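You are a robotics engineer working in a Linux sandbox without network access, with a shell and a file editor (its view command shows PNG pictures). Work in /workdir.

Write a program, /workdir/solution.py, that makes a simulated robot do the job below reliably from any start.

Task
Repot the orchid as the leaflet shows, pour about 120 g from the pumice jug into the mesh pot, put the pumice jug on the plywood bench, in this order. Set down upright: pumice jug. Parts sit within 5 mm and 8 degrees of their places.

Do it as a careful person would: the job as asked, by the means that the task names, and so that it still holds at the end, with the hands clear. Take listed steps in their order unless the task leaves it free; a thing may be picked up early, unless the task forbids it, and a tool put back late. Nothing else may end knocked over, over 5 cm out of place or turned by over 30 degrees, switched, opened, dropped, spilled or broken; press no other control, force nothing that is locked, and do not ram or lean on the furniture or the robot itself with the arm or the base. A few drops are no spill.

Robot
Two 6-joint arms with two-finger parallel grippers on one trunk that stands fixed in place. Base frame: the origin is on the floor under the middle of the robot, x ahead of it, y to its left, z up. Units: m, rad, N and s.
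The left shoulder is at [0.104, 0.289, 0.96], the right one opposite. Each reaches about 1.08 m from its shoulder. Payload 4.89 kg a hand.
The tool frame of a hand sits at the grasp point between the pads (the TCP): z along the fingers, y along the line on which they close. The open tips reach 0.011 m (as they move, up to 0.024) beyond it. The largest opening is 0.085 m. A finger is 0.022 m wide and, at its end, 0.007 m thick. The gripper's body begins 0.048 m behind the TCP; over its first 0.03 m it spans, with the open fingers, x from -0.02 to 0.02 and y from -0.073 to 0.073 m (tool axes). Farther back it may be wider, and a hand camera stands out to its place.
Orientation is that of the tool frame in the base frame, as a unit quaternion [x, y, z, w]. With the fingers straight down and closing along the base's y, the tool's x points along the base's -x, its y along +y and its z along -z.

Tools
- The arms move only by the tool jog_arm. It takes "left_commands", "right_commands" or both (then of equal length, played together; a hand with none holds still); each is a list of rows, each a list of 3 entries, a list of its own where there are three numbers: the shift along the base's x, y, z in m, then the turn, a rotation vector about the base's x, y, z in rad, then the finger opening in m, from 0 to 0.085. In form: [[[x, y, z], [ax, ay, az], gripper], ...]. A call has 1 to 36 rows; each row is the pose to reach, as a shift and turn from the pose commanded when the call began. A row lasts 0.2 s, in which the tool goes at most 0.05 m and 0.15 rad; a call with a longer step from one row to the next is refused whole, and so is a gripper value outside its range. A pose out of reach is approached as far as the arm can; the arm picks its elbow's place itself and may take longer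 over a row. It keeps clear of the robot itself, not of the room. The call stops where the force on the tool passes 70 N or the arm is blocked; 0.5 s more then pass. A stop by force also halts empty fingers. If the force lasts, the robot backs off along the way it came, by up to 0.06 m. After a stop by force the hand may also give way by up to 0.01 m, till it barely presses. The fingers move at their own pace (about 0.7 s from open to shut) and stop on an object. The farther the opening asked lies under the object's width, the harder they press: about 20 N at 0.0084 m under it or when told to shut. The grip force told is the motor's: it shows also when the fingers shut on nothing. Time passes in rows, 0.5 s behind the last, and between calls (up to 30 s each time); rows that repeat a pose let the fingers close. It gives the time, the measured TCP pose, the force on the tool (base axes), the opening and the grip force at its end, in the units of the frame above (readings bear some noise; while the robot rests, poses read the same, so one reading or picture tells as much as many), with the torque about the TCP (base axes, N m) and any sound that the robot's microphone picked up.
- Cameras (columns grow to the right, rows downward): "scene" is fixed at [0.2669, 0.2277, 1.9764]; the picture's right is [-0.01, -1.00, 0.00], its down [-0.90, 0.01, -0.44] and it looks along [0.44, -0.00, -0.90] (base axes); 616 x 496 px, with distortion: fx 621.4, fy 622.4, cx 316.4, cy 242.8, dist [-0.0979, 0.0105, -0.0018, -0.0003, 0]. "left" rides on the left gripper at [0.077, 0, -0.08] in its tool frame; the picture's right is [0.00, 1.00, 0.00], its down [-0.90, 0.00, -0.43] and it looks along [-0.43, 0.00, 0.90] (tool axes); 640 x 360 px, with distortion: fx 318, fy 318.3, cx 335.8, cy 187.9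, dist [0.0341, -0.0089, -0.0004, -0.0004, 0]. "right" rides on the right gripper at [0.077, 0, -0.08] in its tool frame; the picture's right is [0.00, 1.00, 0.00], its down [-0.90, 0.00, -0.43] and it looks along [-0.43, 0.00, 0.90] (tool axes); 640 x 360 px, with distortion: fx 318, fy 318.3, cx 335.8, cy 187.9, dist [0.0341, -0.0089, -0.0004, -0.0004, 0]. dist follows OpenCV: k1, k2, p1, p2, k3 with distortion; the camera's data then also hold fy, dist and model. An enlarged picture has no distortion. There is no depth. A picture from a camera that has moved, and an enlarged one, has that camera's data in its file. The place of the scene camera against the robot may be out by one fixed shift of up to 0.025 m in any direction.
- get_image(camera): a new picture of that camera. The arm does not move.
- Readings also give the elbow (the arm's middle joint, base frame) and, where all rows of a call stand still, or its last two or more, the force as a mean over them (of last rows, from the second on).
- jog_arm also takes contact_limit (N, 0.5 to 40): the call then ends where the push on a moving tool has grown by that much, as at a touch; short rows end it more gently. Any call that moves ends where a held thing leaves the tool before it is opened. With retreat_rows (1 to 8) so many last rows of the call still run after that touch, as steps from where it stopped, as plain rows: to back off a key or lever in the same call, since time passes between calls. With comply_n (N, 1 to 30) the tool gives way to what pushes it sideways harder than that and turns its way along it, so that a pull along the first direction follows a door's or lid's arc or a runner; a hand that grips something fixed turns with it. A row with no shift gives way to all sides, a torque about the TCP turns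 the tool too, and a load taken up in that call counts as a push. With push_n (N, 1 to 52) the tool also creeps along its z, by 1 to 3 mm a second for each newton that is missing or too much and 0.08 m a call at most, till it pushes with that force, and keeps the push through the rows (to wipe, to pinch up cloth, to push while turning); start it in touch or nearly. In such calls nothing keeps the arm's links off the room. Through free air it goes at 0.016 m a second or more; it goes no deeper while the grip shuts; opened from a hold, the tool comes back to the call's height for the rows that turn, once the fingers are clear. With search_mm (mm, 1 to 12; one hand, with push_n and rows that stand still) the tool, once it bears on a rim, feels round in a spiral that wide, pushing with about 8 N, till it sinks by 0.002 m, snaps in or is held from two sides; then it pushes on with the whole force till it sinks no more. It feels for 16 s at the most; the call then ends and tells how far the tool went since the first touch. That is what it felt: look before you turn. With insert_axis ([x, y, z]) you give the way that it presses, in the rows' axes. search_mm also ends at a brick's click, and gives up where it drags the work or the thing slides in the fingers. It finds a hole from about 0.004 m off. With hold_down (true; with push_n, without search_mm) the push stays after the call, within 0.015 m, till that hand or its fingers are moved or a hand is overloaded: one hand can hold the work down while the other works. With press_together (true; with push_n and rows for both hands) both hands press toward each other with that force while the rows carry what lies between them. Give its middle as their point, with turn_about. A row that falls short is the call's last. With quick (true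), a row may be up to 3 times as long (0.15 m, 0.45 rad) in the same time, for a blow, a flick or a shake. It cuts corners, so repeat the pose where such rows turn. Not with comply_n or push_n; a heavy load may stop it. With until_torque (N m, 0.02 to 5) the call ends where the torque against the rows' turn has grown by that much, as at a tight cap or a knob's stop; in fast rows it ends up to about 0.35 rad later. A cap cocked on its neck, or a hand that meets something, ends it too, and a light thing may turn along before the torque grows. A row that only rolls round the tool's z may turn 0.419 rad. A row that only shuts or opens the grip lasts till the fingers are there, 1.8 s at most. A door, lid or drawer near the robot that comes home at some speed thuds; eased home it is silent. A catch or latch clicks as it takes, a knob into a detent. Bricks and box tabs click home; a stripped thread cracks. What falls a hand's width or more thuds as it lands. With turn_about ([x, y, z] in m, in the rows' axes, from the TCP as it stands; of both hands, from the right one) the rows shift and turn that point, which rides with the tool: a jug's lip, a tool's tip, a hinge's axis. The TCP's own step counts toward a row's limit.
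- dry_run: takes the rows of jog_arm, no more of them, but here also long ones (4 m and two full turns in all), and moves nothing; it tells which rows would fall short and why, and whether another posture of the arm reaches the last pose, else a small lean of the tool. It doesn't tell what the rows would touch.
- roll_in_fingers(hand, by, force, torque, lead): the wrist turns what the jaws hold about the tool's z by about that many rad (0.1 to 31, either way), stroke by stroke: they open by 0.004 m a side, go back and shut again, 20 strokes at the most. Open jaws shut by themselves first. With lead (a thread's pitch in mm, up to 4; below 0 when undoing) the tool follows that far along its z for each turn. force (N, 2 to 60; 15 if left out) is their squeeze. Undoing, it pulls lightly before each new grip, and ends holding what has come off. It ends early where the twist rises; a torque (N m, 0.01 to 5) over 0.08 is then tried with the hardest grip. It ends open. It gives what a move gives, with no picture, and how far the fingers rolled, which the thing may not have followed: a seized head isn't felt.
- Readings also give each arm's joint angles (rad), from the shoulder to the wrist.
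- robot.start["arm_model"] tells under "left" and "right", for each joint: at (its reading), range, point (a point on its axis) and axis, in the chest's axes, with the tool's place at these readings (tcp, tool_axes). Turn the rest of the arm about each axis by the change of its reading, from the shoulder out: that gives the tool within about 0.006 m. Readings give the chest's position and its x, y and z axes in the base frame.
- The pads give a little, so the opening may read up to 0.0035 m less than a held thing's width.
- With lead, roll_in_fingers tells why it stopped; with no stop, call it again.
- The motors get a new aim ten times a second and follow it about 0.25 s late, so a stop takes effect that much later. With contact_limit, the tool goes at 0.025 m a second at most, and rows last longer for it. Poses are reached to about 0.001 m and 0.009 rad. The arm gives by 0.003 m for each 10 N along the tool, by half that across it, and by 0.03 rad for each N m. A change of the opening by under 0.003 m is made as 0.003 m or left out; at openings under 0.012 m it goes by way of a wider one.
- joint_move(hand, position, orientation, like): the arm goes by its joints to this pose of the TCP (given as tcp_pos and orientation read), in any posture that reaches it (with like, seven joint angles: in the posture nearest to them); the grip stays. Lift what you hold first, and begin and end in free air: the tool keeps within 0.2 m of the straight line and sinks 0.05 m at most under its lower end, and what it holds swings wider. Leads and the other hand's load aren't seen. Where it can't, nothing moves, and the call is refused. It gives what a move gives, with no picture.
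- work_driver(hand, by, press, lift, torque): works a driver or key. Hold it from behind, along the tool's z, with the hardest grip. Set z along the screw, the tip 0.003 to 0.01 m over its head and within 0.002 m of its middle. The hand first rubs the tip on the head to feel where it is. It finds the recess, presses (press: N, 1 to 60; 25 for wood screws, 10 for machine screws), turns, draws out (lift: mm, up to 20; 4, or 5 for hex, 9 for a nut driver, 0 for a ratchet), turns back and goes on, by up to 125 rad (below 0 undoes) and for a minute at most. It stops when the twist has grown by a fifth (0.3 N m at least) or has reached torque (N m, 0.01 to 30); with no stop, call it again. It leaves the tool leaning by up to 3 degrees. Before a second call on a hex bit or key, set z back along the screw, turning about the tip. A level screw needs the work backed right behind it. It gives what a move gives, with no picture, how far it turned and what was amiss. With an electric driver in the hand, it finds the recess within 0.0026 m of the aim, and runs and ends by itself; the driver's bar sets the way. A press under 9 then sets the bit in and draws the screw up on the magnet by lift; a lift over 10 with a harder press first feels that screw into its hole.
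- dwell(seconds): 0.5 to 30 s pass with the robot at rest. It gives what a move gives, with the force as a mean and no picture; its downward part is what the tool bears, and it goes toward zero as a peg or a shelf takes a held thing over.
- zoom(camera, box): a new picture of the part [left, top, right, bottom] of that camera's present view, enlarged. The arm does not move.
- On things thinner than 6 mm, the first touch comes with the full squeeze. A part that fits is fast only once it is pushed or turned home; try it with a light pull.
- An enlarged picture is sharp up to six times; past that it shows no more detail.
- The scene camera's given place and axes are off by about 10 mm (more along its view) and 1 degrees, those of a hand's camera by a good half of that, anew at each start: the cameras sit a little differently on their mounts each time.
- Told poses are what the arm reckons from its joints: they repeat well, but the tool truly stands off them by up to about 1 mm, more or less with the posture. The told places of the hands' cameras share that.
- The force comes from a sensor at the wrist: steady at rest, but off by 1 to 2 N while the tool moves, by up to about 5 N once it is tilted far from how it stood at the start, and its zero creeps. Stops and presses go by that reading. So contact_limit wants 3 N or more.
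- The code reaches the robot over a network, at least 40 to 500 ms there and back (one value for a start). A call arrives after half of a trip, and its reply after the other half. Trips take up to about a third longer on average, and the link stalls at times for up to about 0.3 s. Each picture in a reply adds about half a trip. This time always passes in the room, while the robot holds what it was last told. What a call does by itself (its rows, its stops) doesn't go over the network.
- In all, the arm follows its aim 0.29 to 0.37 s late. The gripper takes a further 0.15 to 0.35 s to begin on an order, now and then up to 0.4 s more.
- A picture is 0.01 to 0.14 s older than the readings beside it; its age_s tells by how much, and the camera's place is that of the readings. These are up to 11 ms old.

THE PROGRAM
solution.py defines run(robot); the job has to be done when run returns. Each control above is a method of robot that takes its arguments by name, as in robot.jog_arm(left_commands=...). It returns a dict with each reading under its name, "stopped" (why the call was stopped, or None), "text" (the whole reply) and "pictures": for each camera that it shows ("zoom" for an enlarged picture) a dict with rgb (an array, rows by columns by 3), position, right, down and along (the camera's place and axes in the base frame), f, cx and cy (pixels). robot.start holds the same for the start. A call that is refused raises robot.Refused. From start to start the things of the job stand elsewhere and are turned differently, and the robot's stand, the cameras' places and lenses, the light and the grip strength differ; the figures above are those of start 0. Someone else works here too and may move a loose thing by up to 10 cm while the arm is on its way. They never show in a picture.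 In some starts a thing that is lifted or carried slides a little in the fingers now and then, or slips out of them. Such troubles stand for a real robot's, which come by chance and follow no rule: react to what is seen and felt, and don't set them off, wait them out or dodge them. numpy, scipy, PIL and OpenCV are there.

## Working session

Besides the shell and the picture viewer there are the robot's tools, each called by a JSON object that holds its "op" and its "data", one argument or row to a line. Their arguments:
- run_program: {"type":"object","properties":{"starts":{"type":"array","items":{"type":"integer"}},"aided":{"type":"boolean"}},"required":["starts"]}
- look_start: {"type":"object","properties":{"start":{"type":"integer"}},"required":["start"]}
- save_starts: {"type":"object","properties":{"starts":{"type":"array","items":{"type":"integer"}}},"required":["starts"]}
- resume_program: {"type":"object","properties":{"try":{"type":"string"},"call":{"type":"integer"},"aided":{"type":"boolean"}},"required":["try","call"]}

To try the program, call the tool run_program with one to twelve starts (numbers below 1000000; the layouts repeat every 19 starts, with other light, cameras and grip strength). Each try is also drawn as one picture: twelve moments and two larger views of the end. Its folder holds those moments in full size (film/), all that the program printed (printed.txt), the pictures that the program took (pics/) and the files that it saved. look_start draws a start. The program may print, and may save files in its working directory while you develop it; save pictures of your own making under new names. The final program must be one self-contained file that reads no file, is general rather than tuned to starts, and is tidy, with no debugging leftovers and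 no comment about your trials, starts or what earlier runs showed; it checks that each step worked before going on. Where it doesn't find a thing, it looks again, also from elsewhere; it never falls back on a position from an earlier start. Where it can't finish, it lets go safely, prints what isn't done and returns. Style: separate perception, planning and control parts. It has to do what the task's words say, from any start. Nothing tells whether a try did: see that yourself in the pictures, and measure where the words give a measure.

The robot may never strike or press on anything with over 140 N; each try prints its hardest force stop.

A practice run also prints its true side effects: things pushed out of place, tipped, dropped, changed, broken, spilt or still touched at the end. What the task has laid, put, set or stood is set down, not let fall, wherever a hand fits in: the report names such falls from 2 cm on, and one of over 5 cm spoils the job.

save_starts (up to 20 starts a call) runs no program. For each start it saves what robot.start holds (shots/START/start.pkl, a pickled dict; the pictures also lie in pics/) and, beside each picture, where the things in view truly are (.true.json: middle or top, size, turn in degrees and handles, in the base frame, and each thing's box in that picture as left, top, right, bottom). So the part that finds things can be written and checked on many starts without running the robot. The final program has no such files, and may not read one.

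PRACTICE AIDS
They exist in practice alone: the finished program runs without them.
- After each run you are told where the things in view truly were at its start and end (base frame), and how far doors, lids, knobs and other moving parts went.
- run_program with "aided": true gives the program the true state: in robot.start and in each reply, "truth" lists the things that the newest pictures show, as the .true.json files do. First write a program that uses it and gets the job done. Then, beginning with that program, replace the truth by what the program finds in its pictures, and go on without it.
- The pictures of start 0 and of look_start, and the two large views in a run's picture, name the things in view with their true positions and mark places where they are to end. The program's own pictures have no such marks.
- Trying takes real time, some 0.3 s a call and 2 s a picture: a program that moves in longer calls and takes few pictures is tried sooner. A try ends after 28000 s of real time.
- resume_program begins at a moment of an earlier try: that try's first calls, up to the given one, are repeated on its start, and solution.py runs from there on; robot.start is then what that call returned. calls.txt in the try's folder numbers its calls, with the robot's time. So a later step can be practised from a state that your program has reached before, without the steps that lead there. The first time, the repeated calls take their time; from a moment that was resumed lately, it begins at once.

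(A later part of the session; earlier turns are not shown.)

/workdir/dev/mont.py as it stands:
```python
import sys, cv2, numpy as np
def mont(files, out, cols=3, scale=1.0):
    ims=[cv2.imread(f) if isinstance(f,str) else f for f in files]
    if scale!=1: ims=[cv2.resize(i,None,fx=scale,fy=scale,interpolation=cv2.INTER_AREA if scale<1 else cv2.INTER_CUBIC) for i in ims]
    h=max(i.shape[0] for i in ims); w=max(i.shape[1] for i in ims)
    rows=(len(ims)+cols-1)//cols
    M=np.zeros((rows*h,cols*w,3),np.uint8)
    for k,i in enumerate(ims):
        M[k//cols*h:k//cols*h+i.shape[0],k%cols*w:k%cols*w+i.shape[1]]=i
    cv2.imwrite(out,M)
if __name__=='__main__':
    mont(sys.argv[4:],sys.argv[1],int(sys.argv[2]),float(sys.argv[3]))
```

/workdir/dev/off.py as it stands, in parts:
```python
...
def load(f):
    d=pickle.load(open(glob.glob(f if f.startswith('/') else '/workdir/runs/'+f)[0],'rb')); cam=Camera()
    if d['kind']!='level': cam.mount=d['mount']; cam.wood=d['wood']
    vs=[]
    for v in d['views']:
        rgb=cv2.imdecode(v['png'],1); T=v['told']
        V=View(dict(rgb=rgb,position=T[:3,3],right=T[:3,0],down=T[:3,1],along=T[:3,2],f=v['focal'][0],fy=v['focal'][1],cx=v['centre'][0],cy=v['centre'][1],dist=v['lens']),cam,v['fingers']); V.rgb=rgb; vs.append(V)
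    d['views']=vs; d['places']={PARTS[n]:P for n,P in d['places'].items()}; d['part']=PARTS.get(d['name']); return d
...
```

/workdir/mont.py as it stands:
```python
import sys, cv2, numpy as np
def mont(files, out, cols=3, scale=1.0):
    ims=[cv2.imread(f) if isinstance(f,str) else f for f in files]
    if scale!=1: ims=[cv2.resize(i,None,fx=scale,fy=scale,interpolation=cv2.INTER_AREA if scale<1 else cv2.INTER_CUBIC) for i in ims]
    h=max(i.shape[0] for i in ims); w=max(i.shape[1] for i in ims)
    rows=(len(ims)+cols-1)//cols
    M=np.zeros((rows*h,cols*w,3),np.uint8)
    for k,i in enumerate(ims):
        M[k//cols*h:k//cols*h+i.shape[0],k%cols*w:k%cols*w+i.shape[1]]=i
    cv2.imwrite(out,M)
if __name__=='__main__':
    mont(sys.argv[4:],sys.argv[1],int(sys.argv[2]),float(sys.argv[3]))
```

View /tmp/ends.png

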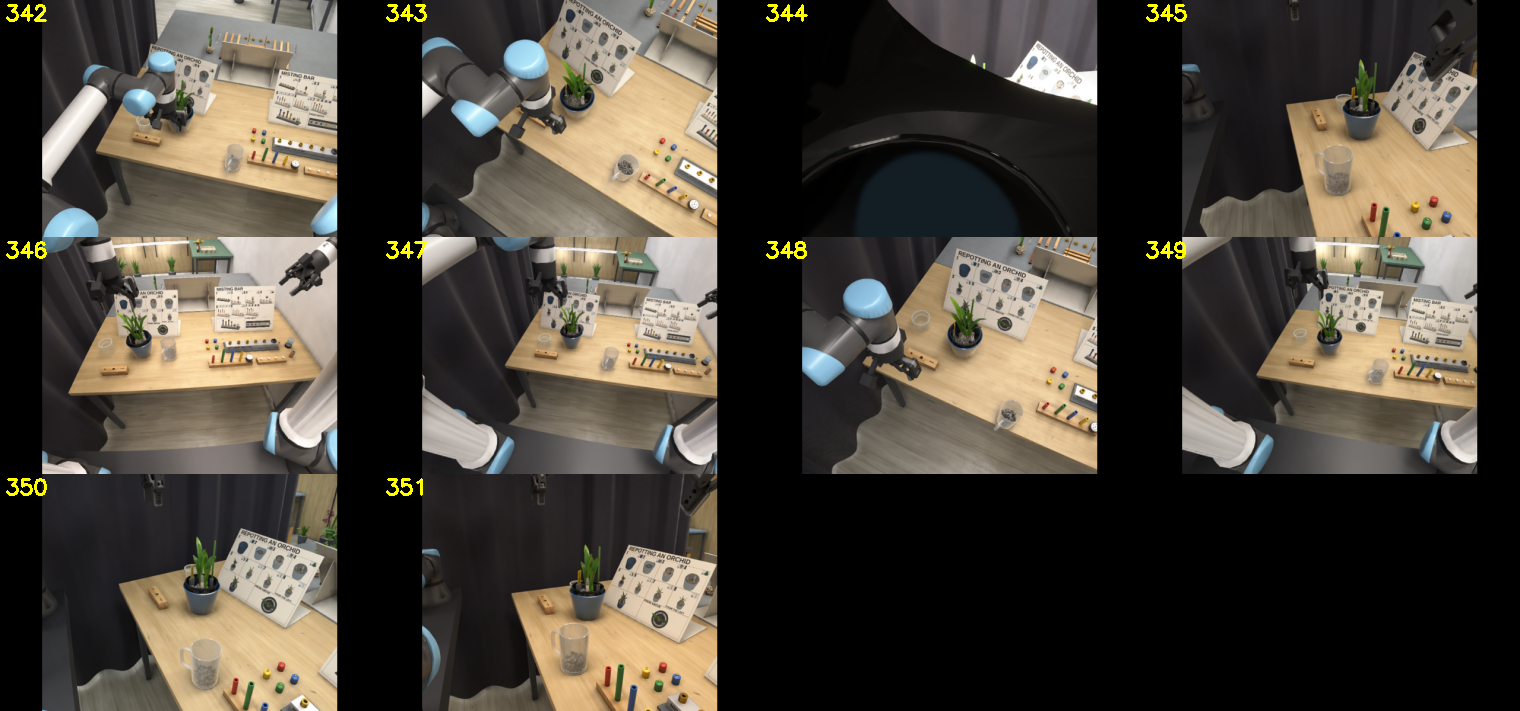

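View /workdir/runs/102_start347/film.png

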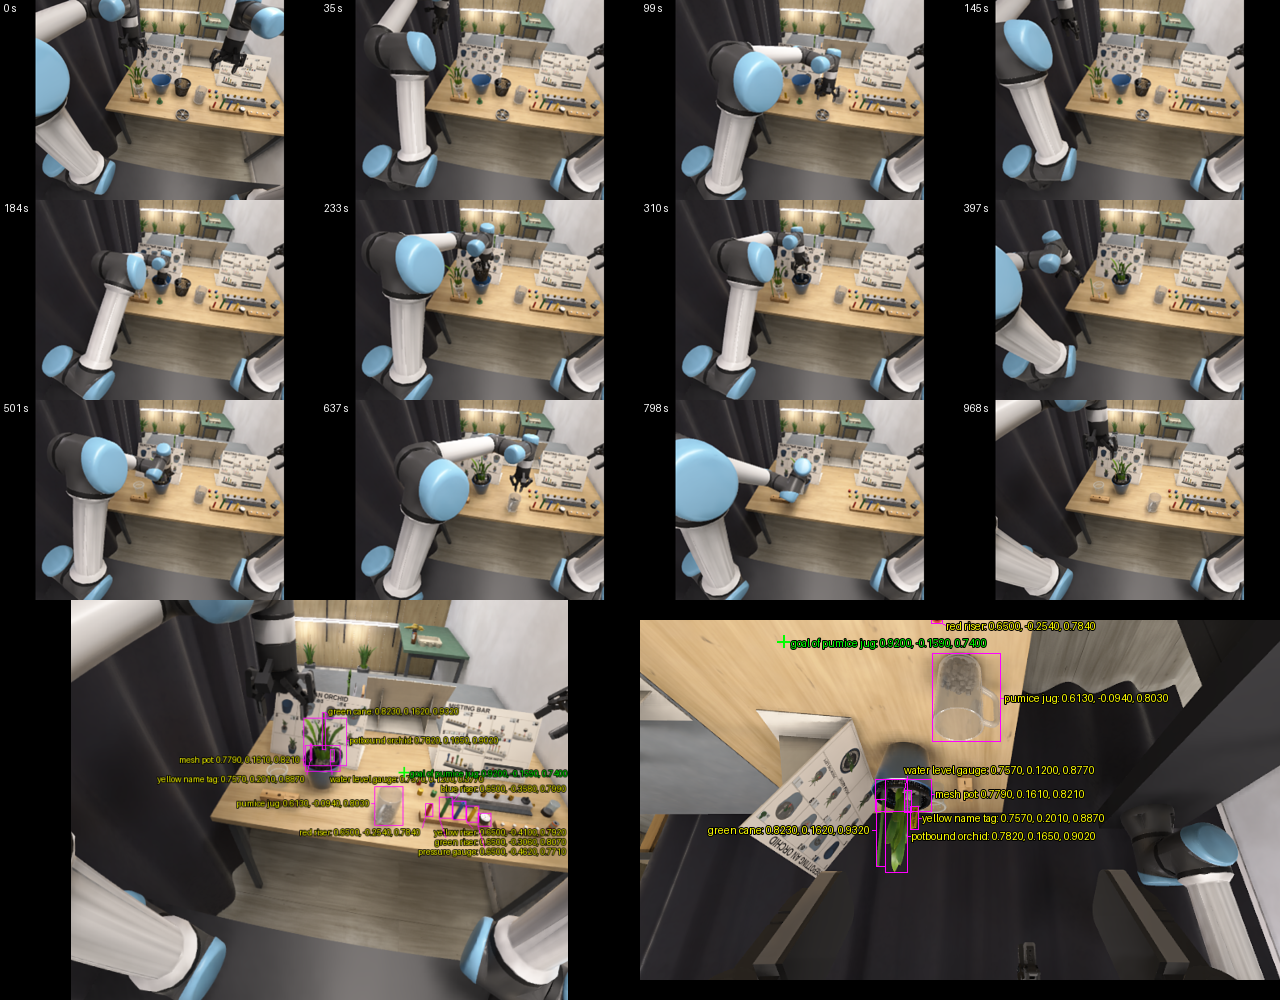

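{"op": "run_program", "data": {
  "starts": [334,352,353,354,355,356,357,358,359,360,361,362]
}}

```text
start 334: the program ran to its end; ended at 1208 s after 342 calls; force stops 0; side effects: none; picture: runs/103_start334/film.png
truly, at the start (base frame, m): pot riser middle [0.649, -0.005, 0.75], turned 52.0 degrees; mesh pot middle [0.802, 0.0, 0.793], turned -4.0 degrees; air cone middle [0.617, 0.156, 0.764], turned 55.0 degrees; potbound orchid middle [0.736, 0.392, 0.869], turned -122.0 degrees; green cane middle [0.638, 0.349, 0.846], turned -90.0 degrees; water level gauge middle [0.635, 0.301, 0.791], turned -90.0 degrees; yellow name tag middle [0.636, 0.251, 0.791], turned -90.0 degrees; pumice jug middle [0.618, -0.142, 0.803], turned 177.0 degrees; plywood bench top [0.86, -0.179, 0.74], turned -90.0 degrees; green riser middle [0.65, -0.306, 0.807], turned -90.0 degrees; red riser middle [0.65, -0.254, 0.784], turned -90.0 degrees; blue riser middle [0.65, -0.358, 0.799], turned -90.0 degrees
truly, at the end (base frame, m): pot riser middle [0.78, 0.161, 0.758], turned 30.0 degrees; mesh pot middle [0.78, 0.161, 0.821], turned -89.0 degrees; potbound orchid middle [0.783, 0.166, 0.902], turned -89.0 degrees; green cane middle [0.83, 0.161, 0.932], turned -110.0 degrees; water level gauge middle [0.76, 0.121, 0.877], turned -89.0 degrees; yellow name tag middle [0.757, 0.204, 0.887], turned -151.0 degrees; pumice jug middle [0.611, -0.093, 0.803], turned 158.0 degrees; plywood bench top [0.86, -0.179, 0.74], turned -90.0 degrees; blue riser middle [0.65, -0.358, 0.799], turned -90.0 degrees; yellow riser middle [0.65, -0.41, 0.792], turned -90.0 degrees; green riser middle [0.65, -0.306, 0.807], turned -90.0 degrees; pressure gauge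 middle [0.65, -0.462, 0.771], turned -90.0 degrees; red riser middle [0.65, -0.254, 0.784], turned -90.0 degrees
Done; about 121 g were poured.

start 352: the program ran to its end; ended at 1004 s after 330 calls; force stops 0; side effects: none; picture: runs/103_start352/film.png
truly, at the start (base frame, m): pot riser middle [0.616, 0.078, 0.75], turned -89.0 degrees; mesh pot middle [0.823, 0.034, 0.793], turned 90.0 degrees; air cone middle [0.548, 0.403, 0.764], turned -74.0 degrees; potbound orchid middle [0.716, 0.42, 0.869], turned -73.0 degrees; green cane middle [0.638, 0.399, 0.846], turned -90.0 degrees; water level gauge middle [0.635, 0.351, 0.791], turned -90.0 degrees; yellow name tag middle [0.636, 0.301, 0.791], turned -90.0 degrees; pumice jug middle [0.627, -0.059, 0.803], turned 73.0 degrees; plywood bench top [0.86, -0.129, 0.74], turned -90.0 degrees; red riser middle [0.65, -0.204, 0.784], turned -90.0 degrees; green riser middle [0.65, -0.256, 0.807], turned -90.0 degrees
truly, at the end (base frame, m): mesh pot middle [0.777, 0.21, 0.821], turned -90.0 degrees; potbound orchid middle [0.779, 0.214, 0.902], turned -90.0 degrees; green cane middle [0.826, 0.209, 0.932], turned -87.0 degrees; water level gauge middle [0.756, 0.17, 0.877], turned -90.0 degrees; yellow name tag middle [0.755, 0.251, 0.887], turned -152.0 degrees; pumice jug middle [0.592, -0.098, 0.803], turned 135.0 degrees; plywood bench top [0.86, -0.129, 0.74], turned -90.0 degrees; blue riser middle [0.65, -0.308, 0.799], turned -90.0 degrees; green riser middle [0.65, -0.256, 0.807], turned -90.0 degrees
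Done; about 118 g were poured.

start 353: the program ran to its end; ended at 1023 s after 310 calls; force stops 0; side effects: none; picture: runs/103_start353/film.png
truly, at the start (base frame, m): pot riser middle [0.649, -0.005, 0.75], turned 52.0 degrees; mesh pot middle [0.802, 0.0, 0.793], turned -4.0 degrees; air cone middle [0.617, 0.156, 0.764], turned 55.0 degrees; potbound orchid middle [0.736, 0.392, 0.869], turned -122.0 degrees; green cane middle [0.638, 0.349, 0.846], turned -90.0 degrees; water level gauge middle [0.635, 0.301, 0.791], turned -90.0 degrees; yellow name tag middle [0.636, 0.251, 0.791], turned -90.0 degrees; pumice jug middle [0.618, -0.142, 0.803], turned 177.0 degrees; plywood bench top [0.86, -0.179, 0.74], turned -90.0 degrees
truly, at the end (base frame, m): mesh pot middle [0.78, 0.161, 0.821], turned -90.0 degrees; potbound orchid middle [0.783, 0.164, 0.902], turned -90.0 degrees; green cane middle [0.829, 0.159, 0.932], turned -97.0 degrees; water level gauge middle [0.759, 0.12, 0.877], turned -90.0 degrees; yellow name tag middle [0.759, 0.202, 0.887], turned -152.0 degrees; pumice jug middle [0.613, -0.063, 0.803], turned 160.0 degrees; plywood bench top [0.86, -0.179, 0.74], turned -90.0 degrees; blue riser middle [0.65, -0.358, 0.799], turned -90.0 degrees; green riser middle [0.65, -0.306, 0.807], turned -90.0 degrees; red riser middle [0.65, -0.254, 0.784], turned -90.0 degrees
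Done; about 120 g were poured.

start 354: the program ran to its end; ended at 971 s after 309 calls; force stops 0; side effects: none; picture: runs/103_start354/film.png
truly, at the start (base frame, m): pot riser middle [0.701, 0.029, 0.75], turned -34.0 degrees; mesh pot middle [0.856, -0.013, 0.793], turned -172.0 degrees; air cone middle [0.791, 0.28, 0.764], turned 96.0 degrees; potbound orchid middle [0.964, 0.358, 0.869], turned -88.0 degrees; green cane middle [0.738, 0.349, 0.846], turned -90.0 degrees; water level gauge middle [0.735, 0.301, 0.791], turned -90.0 degrees; yellow name tag middle [0.736, 0.251, 0.791], turned -90.0 degrees; pumice jug middle [0.722, -0.144, 0.803], turned -85.0 degrees; plywood bench top [0.96, -0.179, 0.74], turned -90.0 degrees
truly, at the end (base frame, m): pot riser middle [0.88, 0.161, 0.758], turned -30.0 degrees; mesh pot middle [0.881, 0.161, 0.821], turned -90.0 degrees; potbound orchid middle [0.885, 0.164, 0.902], turned -94.0 degrees; green cane middle [0.931, 0.161, 0.932], turned -90.0 degrees; water level gauge middle [0.86, 0.12, 0.877], turned -90.0 degrees; yellow name tag middle [0.859, 0.202, 0.887], turned -152.0 degrees; pumice jug middle [0.686, -0.149, 0.803], turned 158.0 degrees; plywood bench top [0.96, -0.179, 0.74], turned -90.0 degrees; blue riser middle [0.75, -0.358, 0.799], turned -90.0 degrees; yellow riser middle [0.75, -0.41, 0.792], turned -90.0 degrees; green riser middle [0.75, -0.306, 0.807], turned -90.0 degrees; pressure gauge middle [0.75, -0.462, 0.771], turned -90.0 degrees
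While placing the riser: the riser is not in the hand.
Done; about 118 g were poured.

start 355: the program ran to its end; ended at 1031 s after 332 calls; force stops 0; side effects: none; picture: runs/103_start355/film.png
truly, at the start (base frame, m): pot riser middle [0.585, 0.079, 0.75], turned -85.0 degrees; mesh pot middle [0.805, -0.102, 0.793], turned 19.0 degrees; air cone middle [0.659, 0.185, 0.764], turned -51.0 degrees; potbound orchid middle [0.836, 0.354, 0.869], turned -75.0 degrees; green cane middle [0.638, 0.349, 0.846], turned -90.0 degrees; water level gauge middle [0.635, 0.301, 0.791], turned -90.0 degrees; yellow name tag middle [0.636, 0.251, 0.791], turned -90.0 degrees; pumice jug middle [0.617, -0.147, 0.803], turned -13.0 degrees; plywood bench top [0.86, -0.179, 0.74], turned -90.0 degrees; green riser middle [0.65, -0.306, 0.807], turned -90.0 degrees; red riser middle [0.65, -0.254, 0.784], turned -90.0 degrees; blue riser middle [0.65, -0.358, 0.799], turned -90.0 degrees
truly, at the end (base frame, m): mesh pot middle [0.782, 0.161, 0.821], turned -90.0 degrees; potbound orchid middle [0.783, 0.165, 0.902], turned -91.0 degrees; green cane middle [0.829, 0.162, 0.932], turned -90.0 degrees; water level gauge middle [0.761, 0.12, 0.877], turned -90.0 degrees; yellow name tag middle [0.76, 0.202, 0.887], turned -152.0 degrees; pumice jug middle [0.589, -0.086, 0.803], turned 141.0 degrees; plywood bench top [0.86, -0.179, 0.74], turned -90.0 degrees; blue riser middle [0.65, -0.358, 0.799], turned -90.0 degrees; green riser middle [0.65, -0.306, 0.807], turned -90.0 degrees; red riser middle [0.65, -0.254, 0.784], turned -90.0 degrees
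Done; about 116 g were poured.

start 356: the program ran to its end; ended at 913 s after 291 calls; force stops 0; side effects: none; picture: runs/103_start356/film.png
truly, at the start (base frame, m): pot riser middle [0.668, 0.067, 0.75], turned -65.0 degrees; mesh pot middle [0.88, 0.016, 0.793], turned -90.0 degrees; air cone middle [0.666, 0.181, 0.764], turned 46.0 degrees; potbound orchid middle [0.846, 0.405, 0.869], turned -87.0 degrees; green cane middle [0.688, 0.398, 0.846], turned -90.0 degrees; water level gauge middle [0.685, 0.351, 0.791], turned -90.0 degrees; yellow name tag middle [0.686, 0.301, 0.791], turned -90.0 degrees; pumice jug middle [0.688, -0.08, 0.803], turned 88.0 degrees; plywood bench top [0.91, -0.129, 0.74], turned -90.0 degrees
truly, at the end (base frame, m): mesh pot middle [0.828, 0.211, 0.821], turned -89.0 degrees; potbound orchid middle [0.83, 0.214, 0.902], turned -89.0 degrees; green cane middle [0.876, 0.212, 0.932], turned -81.0 degrees; water level gauge middle [0.808, 0.17, 0.877], turned -90.0 degrees; yellow name tag middle [0.806, 0.252, 0.887], turned -151.0 degrees; pumice jug middle [0.636, -0.103, 0.803], turned 158.0 degrees; plywood bench top [0.91, -0.129, 0.74], turned -90.0 degrees; yellow riser middle [0.7, -0.36, 0.792], turned -90.0 degrees; blue riser middle [0.7, -0.308, 0.799], turned -90.0 degrees; pressure gauge middle [0.7, -0.412, 0.771], turned -90.0 degrees; green riser middle [0.7, -0.256, 0.807], turned -90.0 degrees
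Done; about 118 g were poured.

start 357: the program ran to its end; ended at 982 s after 319 calls; force stops 0; side effects: none; picture: runs/103_start357/film.png
truly, at the start (base frame, m): pot riser middle [0.677, 0.228, 0.75], turned -95.0 degrees; mesh pot middle [0.846, 0.064, 0.793], turned 105.0 degrees; air cone middle [0.741, 0.429, 0.764], turned 47.0 degrees; potbound orchid middle [0.834, 0.5, 0.869], turned -99.0 degrees; green cane middle [0.688, 0.449, 0.846], turned -90.0 degrees; water level gauge middle [0.685, 0.401, 0.791], turned -90.0 degrees; yellow name tag middle [0.686, 0.351, 0.791], turned -90.0 degrees; pumice jug middle [0.676, -0.045, 0.803], turned -150.0 degrees; plywood bench top [0.91, -0.079, 0.74], turned -90.0 degrees
truly, at the end (base frame, m): mesh pot middle [0.83, 0.262, 0.821], turned -89.0 degrees; potbound orchid middle [0.833, 0.265, 0.902], turned -90.0 degrees; green cane middle [0.876, 0.263, 0.932], turned -96.0 degrees; water level gauge middle [0.809, 0.221, 0.877], turned -90.0 degrees; yellow name tag middle [0.807, 0.305, 0.887], turned -151.0 degrees; pumice jug middle [0.636, -0.049, 0.803], turned 154.0 degrees; plywood bench top [0.91, -0.079, 0.74], turned -90.0 degrees; yellow riser middle [0.7, -0.31, 0.792], turned -90.0 degrees; pressure gauge middle [0.7, -0.362, 0.771], turned -90.0 degrees; blue riser middle [0.7, -0.258, 0.799], turned -90.0 degrees; nozzle strainer middle [0.7, -0.439, 0.759], turned -90.0 degrees
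Done; about 118 g were poured.

start 358: the program ran to its end; ended at 922 s after 297 calls; force stops 0; side effects: none; picture: runs/103_start358/film.png
truly, at the start (base frame, m): pot riser middle [0.596, 0.01, 0.75], turned -8.0 degrees; mesh pot middle [0.764, -0.059, 0.793], turned 92.0 degrees; air cone middle [0.559, 0.143, 0.764], turned 42.0 degrees; potbound orchid middle [0.73, 0.391, 0.869], turned -119.0 degrees; green cane middle [0.588, 0.348, 0.846], turned -90.0 degrees; water level gauge middle [0.585, 0.301, 0.791], turned -90.0 degrees; yellow name tag middle [0.586, 0.251, 0.791], turned -90.0 degrees; pumice jug middle [0.57, -0.152, 0.803], turned -130.0 degrees; plywood bench top [0.81, -0.179, 0.74], turned -90.0 degrees; green riser middle [0.6, -0.306, 0.807], turned -90.0 degrees; red riser middle [0.6, -0.254, 0.784], turned -90.0 degrees; blue riser middle [0.6, -0.358, 0.799], turned -90.0 degrees
truly, at the end (base frame, m): mesh pot middle [0.73, 0.163, 0.821], turned -89.0 degrees; potbound orchid middle [0.733, 0.166, 0.902], turned -90.0 degrees; green cane middle [0.781, 0.162, 0.932], turned -98.0 degrees; water level gauge middle [0.709, 0.122, 0.877], turned -90.0 degrees; yellow name tag middle [0.707, 0.205, 0.887], turned -151.0 degrees; pumice jug middle [0.545, -0.085, 0.803], turned 131.0 degrees; plywood bench top [0.81, -0.179, 0.74], turned -90.0 degrees; blue riser middle [0.6, -0.358, 0.799], turned -90.0 degrees; yellow riser middle [0.6, -0.41, 0.792], turned -90.0 degrees; green riser middle [0.6, -0.306, 0.807], turned -90.0 degrees; pressure gauge middle [0.6, -0.462, 0.771], turned -90.0 degrees; red riser middle [0.6, -0.254, 0.784], turned -90.0 degrees
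Done; about 116 g were poured.

start 359: the program ran to its end; ended at 1102 s after 328 calls; force stops 0; side effects: none; picture: runs/103_start359/film.png
truly, at the start (base frame, m): pot riser middle [0.572, 0.082, 0.75], turned -126.0 degrees; mesh pot middle [0.885, -0.053, 0.793], turned 168.0 degrees; air cone middle [0.747, -0.11, 0.764], turned 18.0 degrees; potbound orchid middle [0.703, 0.374, 0.869], turned -112.0 degrees; green cane middle [0.588, 0.349, 0.846], turned -90.0 degrees; water level gauge middle [0.585, 0.301, 0.791], turned -90.0 degrees; yellow name tag middle [0.586, 0.251, 0.791], turned -90.0 degrees; pumice jug middle [0.565, -0.144, 0.803], turned 31.0 degrees; plywood bench top [0.81, -0.179, 0.74], turned -90.0 degrees; green riser middle [0.6, -0.306, 0.807], turned -90.0 degrees; red riser middle [0.6, -0.254, 0.784], turned -90.0 degrees; blue riser middle [0.6, -0.358, 0.799], turned -90.0 degrees
truly, at the end (base frame, m): mesh pot middle [0.731, 0.161, 0.821], turned -90.0 degrees; air cone middle [0.733, 0.161, 0.796], turned 1.0 degrees; potbound orchid middle [0.733, 0.165, 0.902], turned -90.0 degrees; green cane middle [0.779, 0.161, 0.932], turned -89.0 degrees; water level gauge middle [0.71, 0.12, 0.877], turned -90.0 degrees; yellow name tag middle [0.71, 0.202, 0.887], turned -152.0 degrees; pumice jug middle [0.542, -0.086, 0.803], turned 132.0 degrees; plywood bench top [0.81, -0.179, 0.74], turned -90.0 degrees; blue riser middle [0.6, -0.358, 0.799], turned -90.0 degrees; yellow riser middle [0.6, -0.41, 0.792], turned -90.0 degrees; green riser middle [0.6, -0.306, 0.807], turned -90.0 degrees; pressure gauge middle [0.6, -0.462, 0.771], turned -90.0 degrees; red riser middle [0.6,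 -0.254, 0.784], turned -90.0 degrees
Done; about 117 g were poured.

start 360: the program ran to its end; ended at 1105 s after 343 calls; force stops 0; side effects: none; picture: runs/103_start360/film.png
truly, at the start (base frame, m): pot riser middle [0.719, 0.075, 0.75], turned -176.0 degrees; mesh pot middle [0.958, -0.054, 0.793], turned -156.0 degrees; air cone middle [0.659, 0.375, 0.764], turned -28.0 degrees; potbound orchid middle [0.83, 0.377, 0.869], turned -71.0 degrees; green cane middle [0.738, 0.349, 0.846], turned -90.0 degrees; water level gauge middle [0.735, 0.301, 0.791], turned -90.0 degrees; yellow name tag middle [0.736, 0.251, 0.791], turned -90.0 degrees; pumice jug middle [0.779, -0.056, 0.803], turned 88.0 degrees; plywood bench top [0.96, -0.179, 0.74], turned -90.0 degrees
truly, at the end (base frame, m): mesh pot middle [0.881, 0.162, 0.821], turned -90.0 degrees; potbound orchid middle [0.882, 0.166, 0.902], turned -90.0 degrees; green cane middle [0.928, 0.161, 0.932], turned -85.0 degrees; water level gauge middle [0.86, 0.122, 0.877], turned -90.0 degrees; yellow name tag middle [0.859, 0.203, 0.887], turned -152.0 degrees; pumice jug middle [0.683, -0.154, 0.803], turned 158.0 degrees; plywood bench top [0.96, -0.179, 0.74], turned -90.0 degrees; blue riser middle [0.75, -0.358, 0.799], turned -90.0 degrees; yellow riser middle [0.75, -0.41, 0.792], turned -90.0 degrees; green riser middle [0.75, -0.306, 0.807], turned -90.0 degrees; pressure gauge middle [0.75, -0.462, 0.771], turned -90.0 degrees
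While pouring the pumice: the arm did not get through (stopped in row 8 (left hand): the held thing left the tool; the commanded pose is now the measured one).
Done; about 118 g were poured.

start 361: the program ran to its end; ended at 955 s after 317 calls; force stops 0; side effects: none; picture: runs/103_start361/film.png
truly, at the start (base frame, m): pot riser middle [0.803, 0.106, 0.75], turned -85.0 degrees; mesh pot middle [1.034, -0.022, 0.793], turned -64.0 degrees; air cone middle [0.72, 0.225, 0.764], turned -78.0 degrees; potbound orchid middle [0.818, 0.441, 0.869], turned -89.0 degrees; green cane middle [0.738, 0.449, 0.846], turned -90.0 degrees; water level gauge middle [0.735, 0.401, 0.791], turned -90.0 degrees; yellow name tag middle [0.736, 0.351, 0.791], turned -90.0 degrees; pumice jug middle [0.76, -0.043, 0.803], turned 111.0 degrees; plywood bench top [0.96, -0.079, 0.74], turned -90.0 degrees; green riser middle [0.75, -0.206, 0.807], turned -90.0 degrees; red riser middle [0.75, -0.154, 0.784], turned -90.0 degrees; blue riser middle [0.75, -0.258, 0.799], turned -90.0 degrees; yellow riser middle [0.75, -0.31, 0.792], turned -90.0 degrees; outgrown clear pot middle [0.818, 0.437, 0.776], turned -89.0 degrees
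truly, at the end (base frame, m): mesh pot middle [0.881, 0.261, 0.821], turned -90.0 degrees; potbound orchid middle [0.882, 0.266, 0.902], turned -90.0 degrees; green cane middle [0.925, 0.263, 0.932], turned -91.0 degrees; water level gauge middle [0.859, 0.221, 0.877], turned -90.0 degrees; yellow name tag middle [0.857, 0.304, 0.887], turned -152.0 degrees; pumice jug middle [0.671, -0.056, 0.803], turned 161.0 degrees; plywood bench top [0.96, -0.079, 0.74], turned -90.0 degrees; yellow riser middle [0.75, -0.31, 0.792], turned -90.0 degrees; pressure gauge middle [0.75, -0.362, 0.771], turned -90.0 degrees
Done; about 117 g were poured.

start 362: the program ran to its end; ended at 983 s after 319 calls; force stops 0; side effects: none; picture: runs/103_start362/film.png
truly, at the start (base frame, m): pot riser middle [0.619, 0.126, 0.75], turned -97.0 degrees; mesh pot middle [0.782, 0.061, 0.793], turned 93.0 degrees; air cone middle [0.621, 0.257, 0.764], turned -49.0 degrees; potbound orchid middle [0.742, 0.499, 0.869], turned -90.0 degrees; green cane middle [0.638, 0.448, 0.846], turned -90.0 degrees; water level gauge middle [0.635, 0.401, 0.791], turned -90.0 degrees; yellow name tag middle [0.636, 0.351, 0.791], turned -90.0 degrees; pumice jug middle [0.62, -0.018, 0.803], turned -82.0 degrees; plywood bench top [0.86, -0.079, 0.74], turned -90.0 degrees; outgrown clear pot middle [0.742, 0.494, 0.776], turned -90.0 degrees; red riser middle [0.65, -0.154, 0.784], turned -90.0 degrees; green riser middle [0.65, -0.206, 0.807], turned -90.0 degrees; blue riser middle [0.65, -0.258, 0.799], turned -90.0 degrees; glazed cover pot middle [0.78, 0.261, 0.798], turned -90.0 degrees
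truly, at the end (base frame, m): mesh pot middle [0.774, 0.263, 0.821], turned -98.0 degrees; potbound orchid middle [0.78, 0.306, 0.898], turned -97.0 degrees; green cane middle [0.818, 0.255, 0.932], turned -119.0 degrees; water level gauge middle [0.748, 0.227, 0.877], turned -100.0 degrees; yellow name tag middle [0.757, 0.309, 0.887], turned -160.0 degrees; pumice jug middle [0.612, -0.054, 0.803], turned 169.0 degrees; plywood bench top [0.86, -0.079, 0.74], turned -90.0 degrees; yellow riser middle [0.65, -0.31, 0.792], turned -90.0 degrees; pressure gauge middle [0.65, -0.362, 0.771], turned -90.0 degrees; blue riser middle [0.65, -0.258, 0.799], turned -90.0 degrees; green riser middle [0.65, -0.206, 0.807], turned -90.0 degrees
Done; about 118 g were poured.
```

View /workdir/runs/103_start362/film.png

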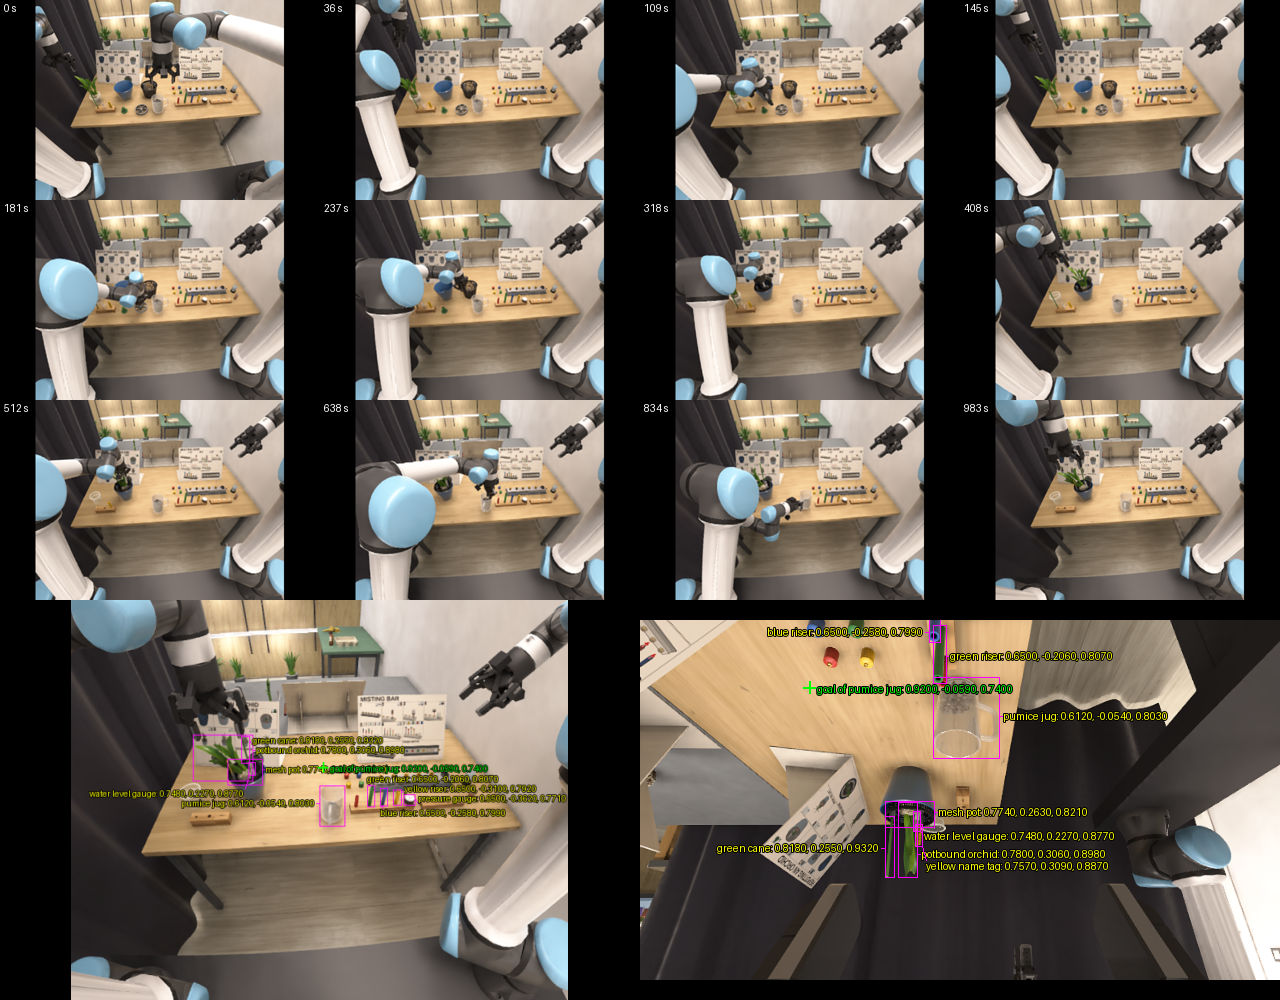

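```bash
cd /workdir; python3 - <<'E'
import glob,json,cv2,numpy as np
from mont import mont
fs=sorted(glob.glob('runs/103_start362/pics/*.png'))
print(len(fs)); L=[]
for f in fs[-36:]:
    i=cv2.imread(f); i=cv2.resize(i,(256,int(256*i.shape[0]/i.shape[1])),interpolation=cv2.INTER_AREA)[:170]; cv2.putText(i,f.split('/')[-1][:3],(3,14),0,0.5,(0,255,255),1); L.append(i)
mont(L,'/tmp/m.png',6)
E
sed -n '190,320p' runs/103_start362/calls.txt | awk '{printf "%s:%d%s ", $1,$2,($4=="jog_arm"?"":"z")}'
```

```text
99
190:622 191:629 192:631 193:634 194:635 195:638 196:643 197:645 198:645z 199:652 200:653z 201:656 202:658 203:661 204:665 205:665z 206:667 207:672 208:674 209:674z 210:676 211:676z 212:677 213:677z 214:682 215:689 216:691 217:692z 218:694 219:699 220:699z 221:705 222:705z 223:711 224:711z 225:717 226:717z 227:723 228:723z 229:729 230:729z 231:735 232:735z 233:741 234:744 235:750 236:757 237:757z 238:759 239:764 240:765 241:766z 242:767 243:768z 244:769 245:769z 246:774 247:781 248:783 249:783z 250:786 251:792 252:792z 253:798 254:798z 255:803 256:804z 257:809 258:810z 259:815 260:819 261:825 262:831 263:832z 264:834 265:839 266:840 267:840z 268:842 269:842z 270:844 271:844z 272:849 273:856 274:858 275:858z 276:861 277:866 278:867z 279:872 280:876 281:882 282:888 283:888z 284:891 285:896 286:897 287:897z 288:899 289:899z 290:900 291:901z 292:905 293:912 294:915 295:915z 296:917 297:923 298:926 299:932 300:939 301:939z 302:941 303:946 304:948 305:948z 306:950 307:950z 308:951 309:951z 310:956 311:961 312:964 313:965 314:967 315:969 316:975 317:978 318:978z 319:983 
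```

View /tmp/m.png

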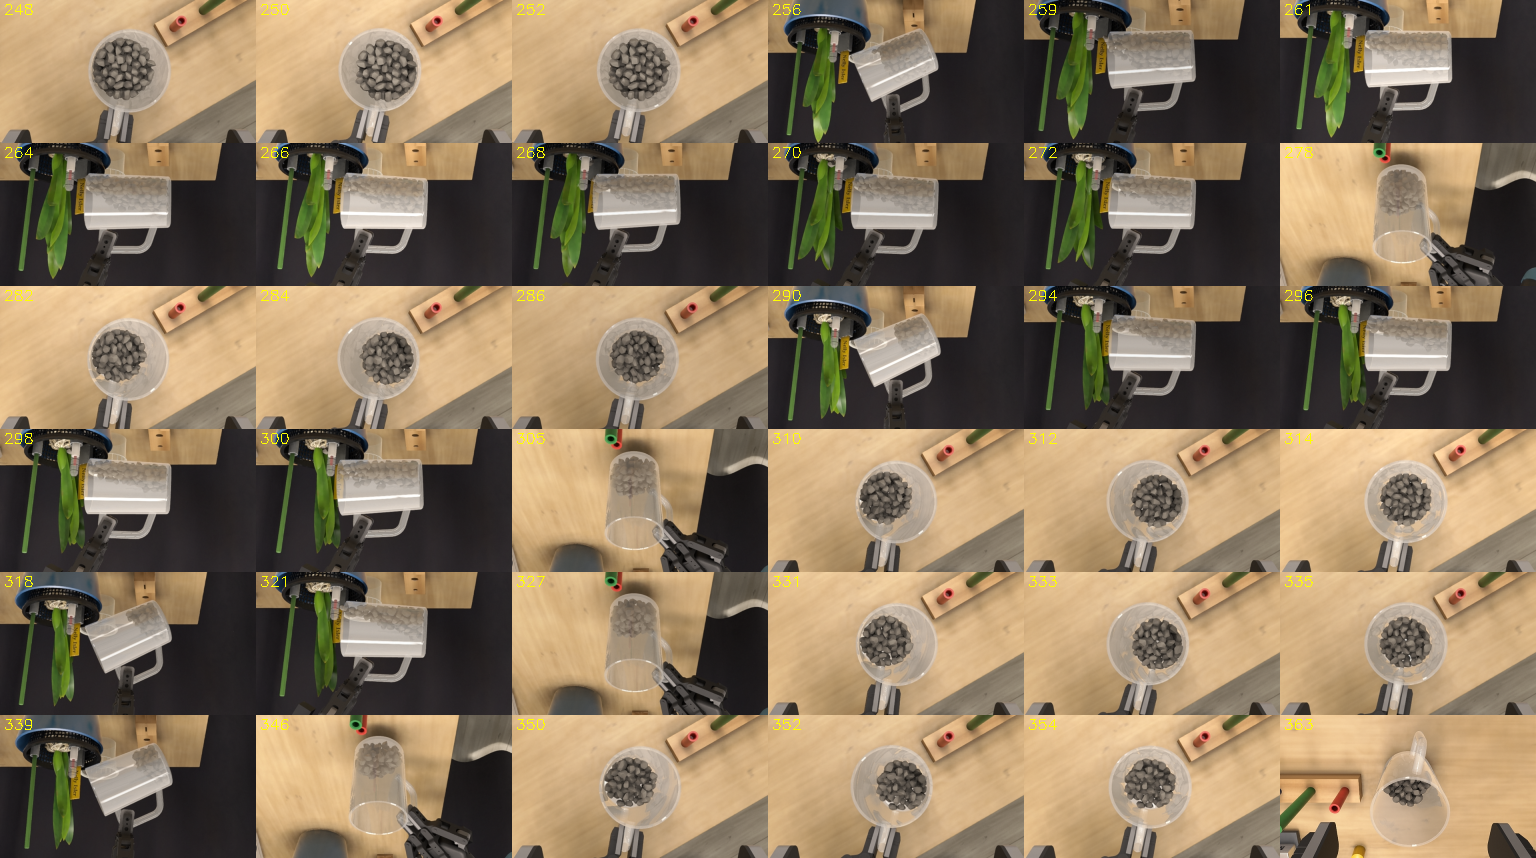

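```bash
cd /workdir && ls runs/103_start362/pics/*.png | tail -52 | head -17 | xargs -n1 basename | tr '\n' ' '; python3 - <<'E'
import glob,json,cv2,numpy as np
from mont import mont
fs=sorted(glob.glob('runs/103_start362/pics/*.png'))
side=[f for f in fs if int(f.split('/')[-1][:3])>200 and abs(json.load(open(f[:-4]+'.json'))['position'][2]-1.25)<0.06 and json.load(open(f[:-4]+'.json'))['position'][1]<-0.3]
print([f.split('/')[-1][:3] for f in side])
L=[]
for f in side[:12]:
    i=cv2.imread(f); i=cv2.resize(i[:, :440],None,fx=0.85,fy=0.85,interpolation=cv2.INTER_AREA); cv2.putText(i,f.split('/')[-1][:3],(3,14),0,0.5,(0,255,255),1); L.append(i)
mont(L,'/tmp/m.png',4)
E
sed -n '/^def tipped/,$p' src/d_planning.py; grep -n "^ROCKING\|^LIP\|^FAR\|^ROOMY" src/*.py
```

```text
176_zoom.png 180_zoom.png 182_zoom.png 184_zoom.png 197_zoom.png 200_zoom.png 202_zoom.png 204_zoom.png 206_zoom.png 217_zoom.png 219_zoom.png 222_zoom.png 224_zoom.png 236_zoom.png 238_zoom.png 243_zoom.png 248_zoom.png ['243', '256', '259', '261', '264', '266', '268', '270', '272', '278', '290', '294', '296', '298', '300', '305', '318', '321', '327', '339', '346']
def tipped(pot, tilt, roll):
    """The jug tipped over the gap in front of the orchid, and rolled about its own axis."""
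    lip = spot(pot) + [-0.046, -0.004, MESH_HEIGHT + np.interp(tilt, (45, 65, 85), (0.045, 0.028, 0.012))]
    return at(lip) @ turn(Y, tilt) @ at([-JUG_RIM, 0, -JUG_HEIGHT]) @ turn(Z, roll)


def pouring_roll(space, pot, tool):
    """The cost of a whole pour with the tool at that place on the jug, and the best mean roll for it."""
    rolls = np.arange(150, 211, 10)
    stages = [(45, 0), (60, 0), (80, 0), (80, ROCK), (STEEPEST, ROCK), (STEEPEST, 0), (STEEPEST, -ROCK), (80, -ROCK)]
    jugs = np.array([[tipped(pot, tilt, roll + rock) for tilt, rock in stages] for roll in rolls])
    return min(zip(space.price(jugs @ tool, 0.012) + abs(rolls - 180) / 20, rolls))


def pouring_jug(space, pot):
    """The jug with those grasps of its handle with which the arm can go through a pour."""
    grasps = [replace(grasp, cost=pouring_roll(space, pot, grasp.tool)[0]) for grasp in JUG_BY_HANDLE.grasps]
    if all(np.isinf(grasp.cost) for grasp in grasps):
        raise Failed("there is no room to pour")
    return replace(JUG_BY_HANDLE, grasps=[grasp for grasp in grasps if np.isfinite(grasp.cost)])


def taking_cost(space, part, pose):
    return np.min(plan_end(space, part, pose, part.lift, part.opening)[0] + [grasp.cost for grasp in part.grasps])


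def jug_stations(space, jug, cover):
    """Poses of the jug in which its handle can be taken for pouring, the best first."""
    stations = []
    for (place, cost), aside in product(free_places(space, jug, cover), (-40, -20, 0, 20, 40)):
        station = at(place, bearing(space.arm.base - place) + aside)
        stations.append((station, cost + abs(aside) / 80 + taking_cost(space, jug, station)))
    return sorted((station for station in stations if np.isfinite(station[1])), key=lambda pair: pair[1])[:8]


def pouring_tilts(level, missing):
    """The tilts for a round of pouring: a full jug is eased in, and the last grams come a few at a time."""
    most = np.interp(level, (0.07, 0.084), (9.4, 7))
    count = round(np.interp(missing, (5, 12, 22, 34, 60, 120), (1, 1.5, 2.5, 3.5, 6, most)))
    tilt = np.interp(level - missing / 2 / GRAMS_A_METRE, (0.012, 0.03), (96.5, 93))
    return np.minimum(tilt, np.interp(level, (0.045, 0.07), (93, 87), left=tilt) + 2 * np.arange(count))


def levelled(space, plan, held):
    """The transfer for a jug that has swung in the hand: it comes down as nearly upright as there is room for."""
    middle = at(apply(held, JUG_HEIGHT / 2 * Z))
    for share in (0, 1 / 3, 2 / 3, 1):
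        way = plan.regripped(middle @ rigid(rotvec=share * rotvec(held, plan.held)) @ inv(middle) @ held)
        if np.isfinite(space.price(np.array([way.entry, way.retreat]), plan.part.release)).all():
            break
    return replace(way, held=held)


def swayed(jug, angle):
    """The jug leant to one side, about the grip on its handle."""
    return jug @ at(HANDLE_CORNER) @ turn(X, angle) @ at(-HANDLE_CORNER)


def shaking(space, station, held):
    """Poses that shake the jug level and end upright; they are over its place, as low as there is room for."""
    for rise in (0.03, 0.05, 0.08, 0.12, 0.2):
        jugs = np.array([[swayed(at([0, shift, rise]) @ station @ turn(Z, change), side * angle) for angle in SHAKING]
                         for shift, change, side in product((0, 0.03, 0.06), (0, -15, 15, -30), (1, -1))])
        tools = jugs @ inv(held)
        room = space.clearance(tools, 0.012, load_points(JUG, held)).min(-1) * np.isfinite(space.strain(tools))
        if room.max() > 0.012:
            return jugs[np.minimum(room, 0.018).argmax()]
    raise Failed("there is no room to look into the jug")
src/d_planning.py:6:FAR = 0.03
src/d_planning.py:10:ROOMY = 0.008         # the outlines kept for tall things stand off the things by about this much
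src/d_planning.py:14:ROCKING = ROCK * np.interp(range(23), (0, 5, 6, 16, 17, 22), (0, 1, 1, -1, -1, 0))
src/f_job.py:22:FAR_OUT = [at((0.93, 0.22, 1.11), 150) @ turn(Y, 25) @ DOWN, at((1.03, 0.22, 1.09), 150) @ turn(Y, 45) @ DOWN]
```

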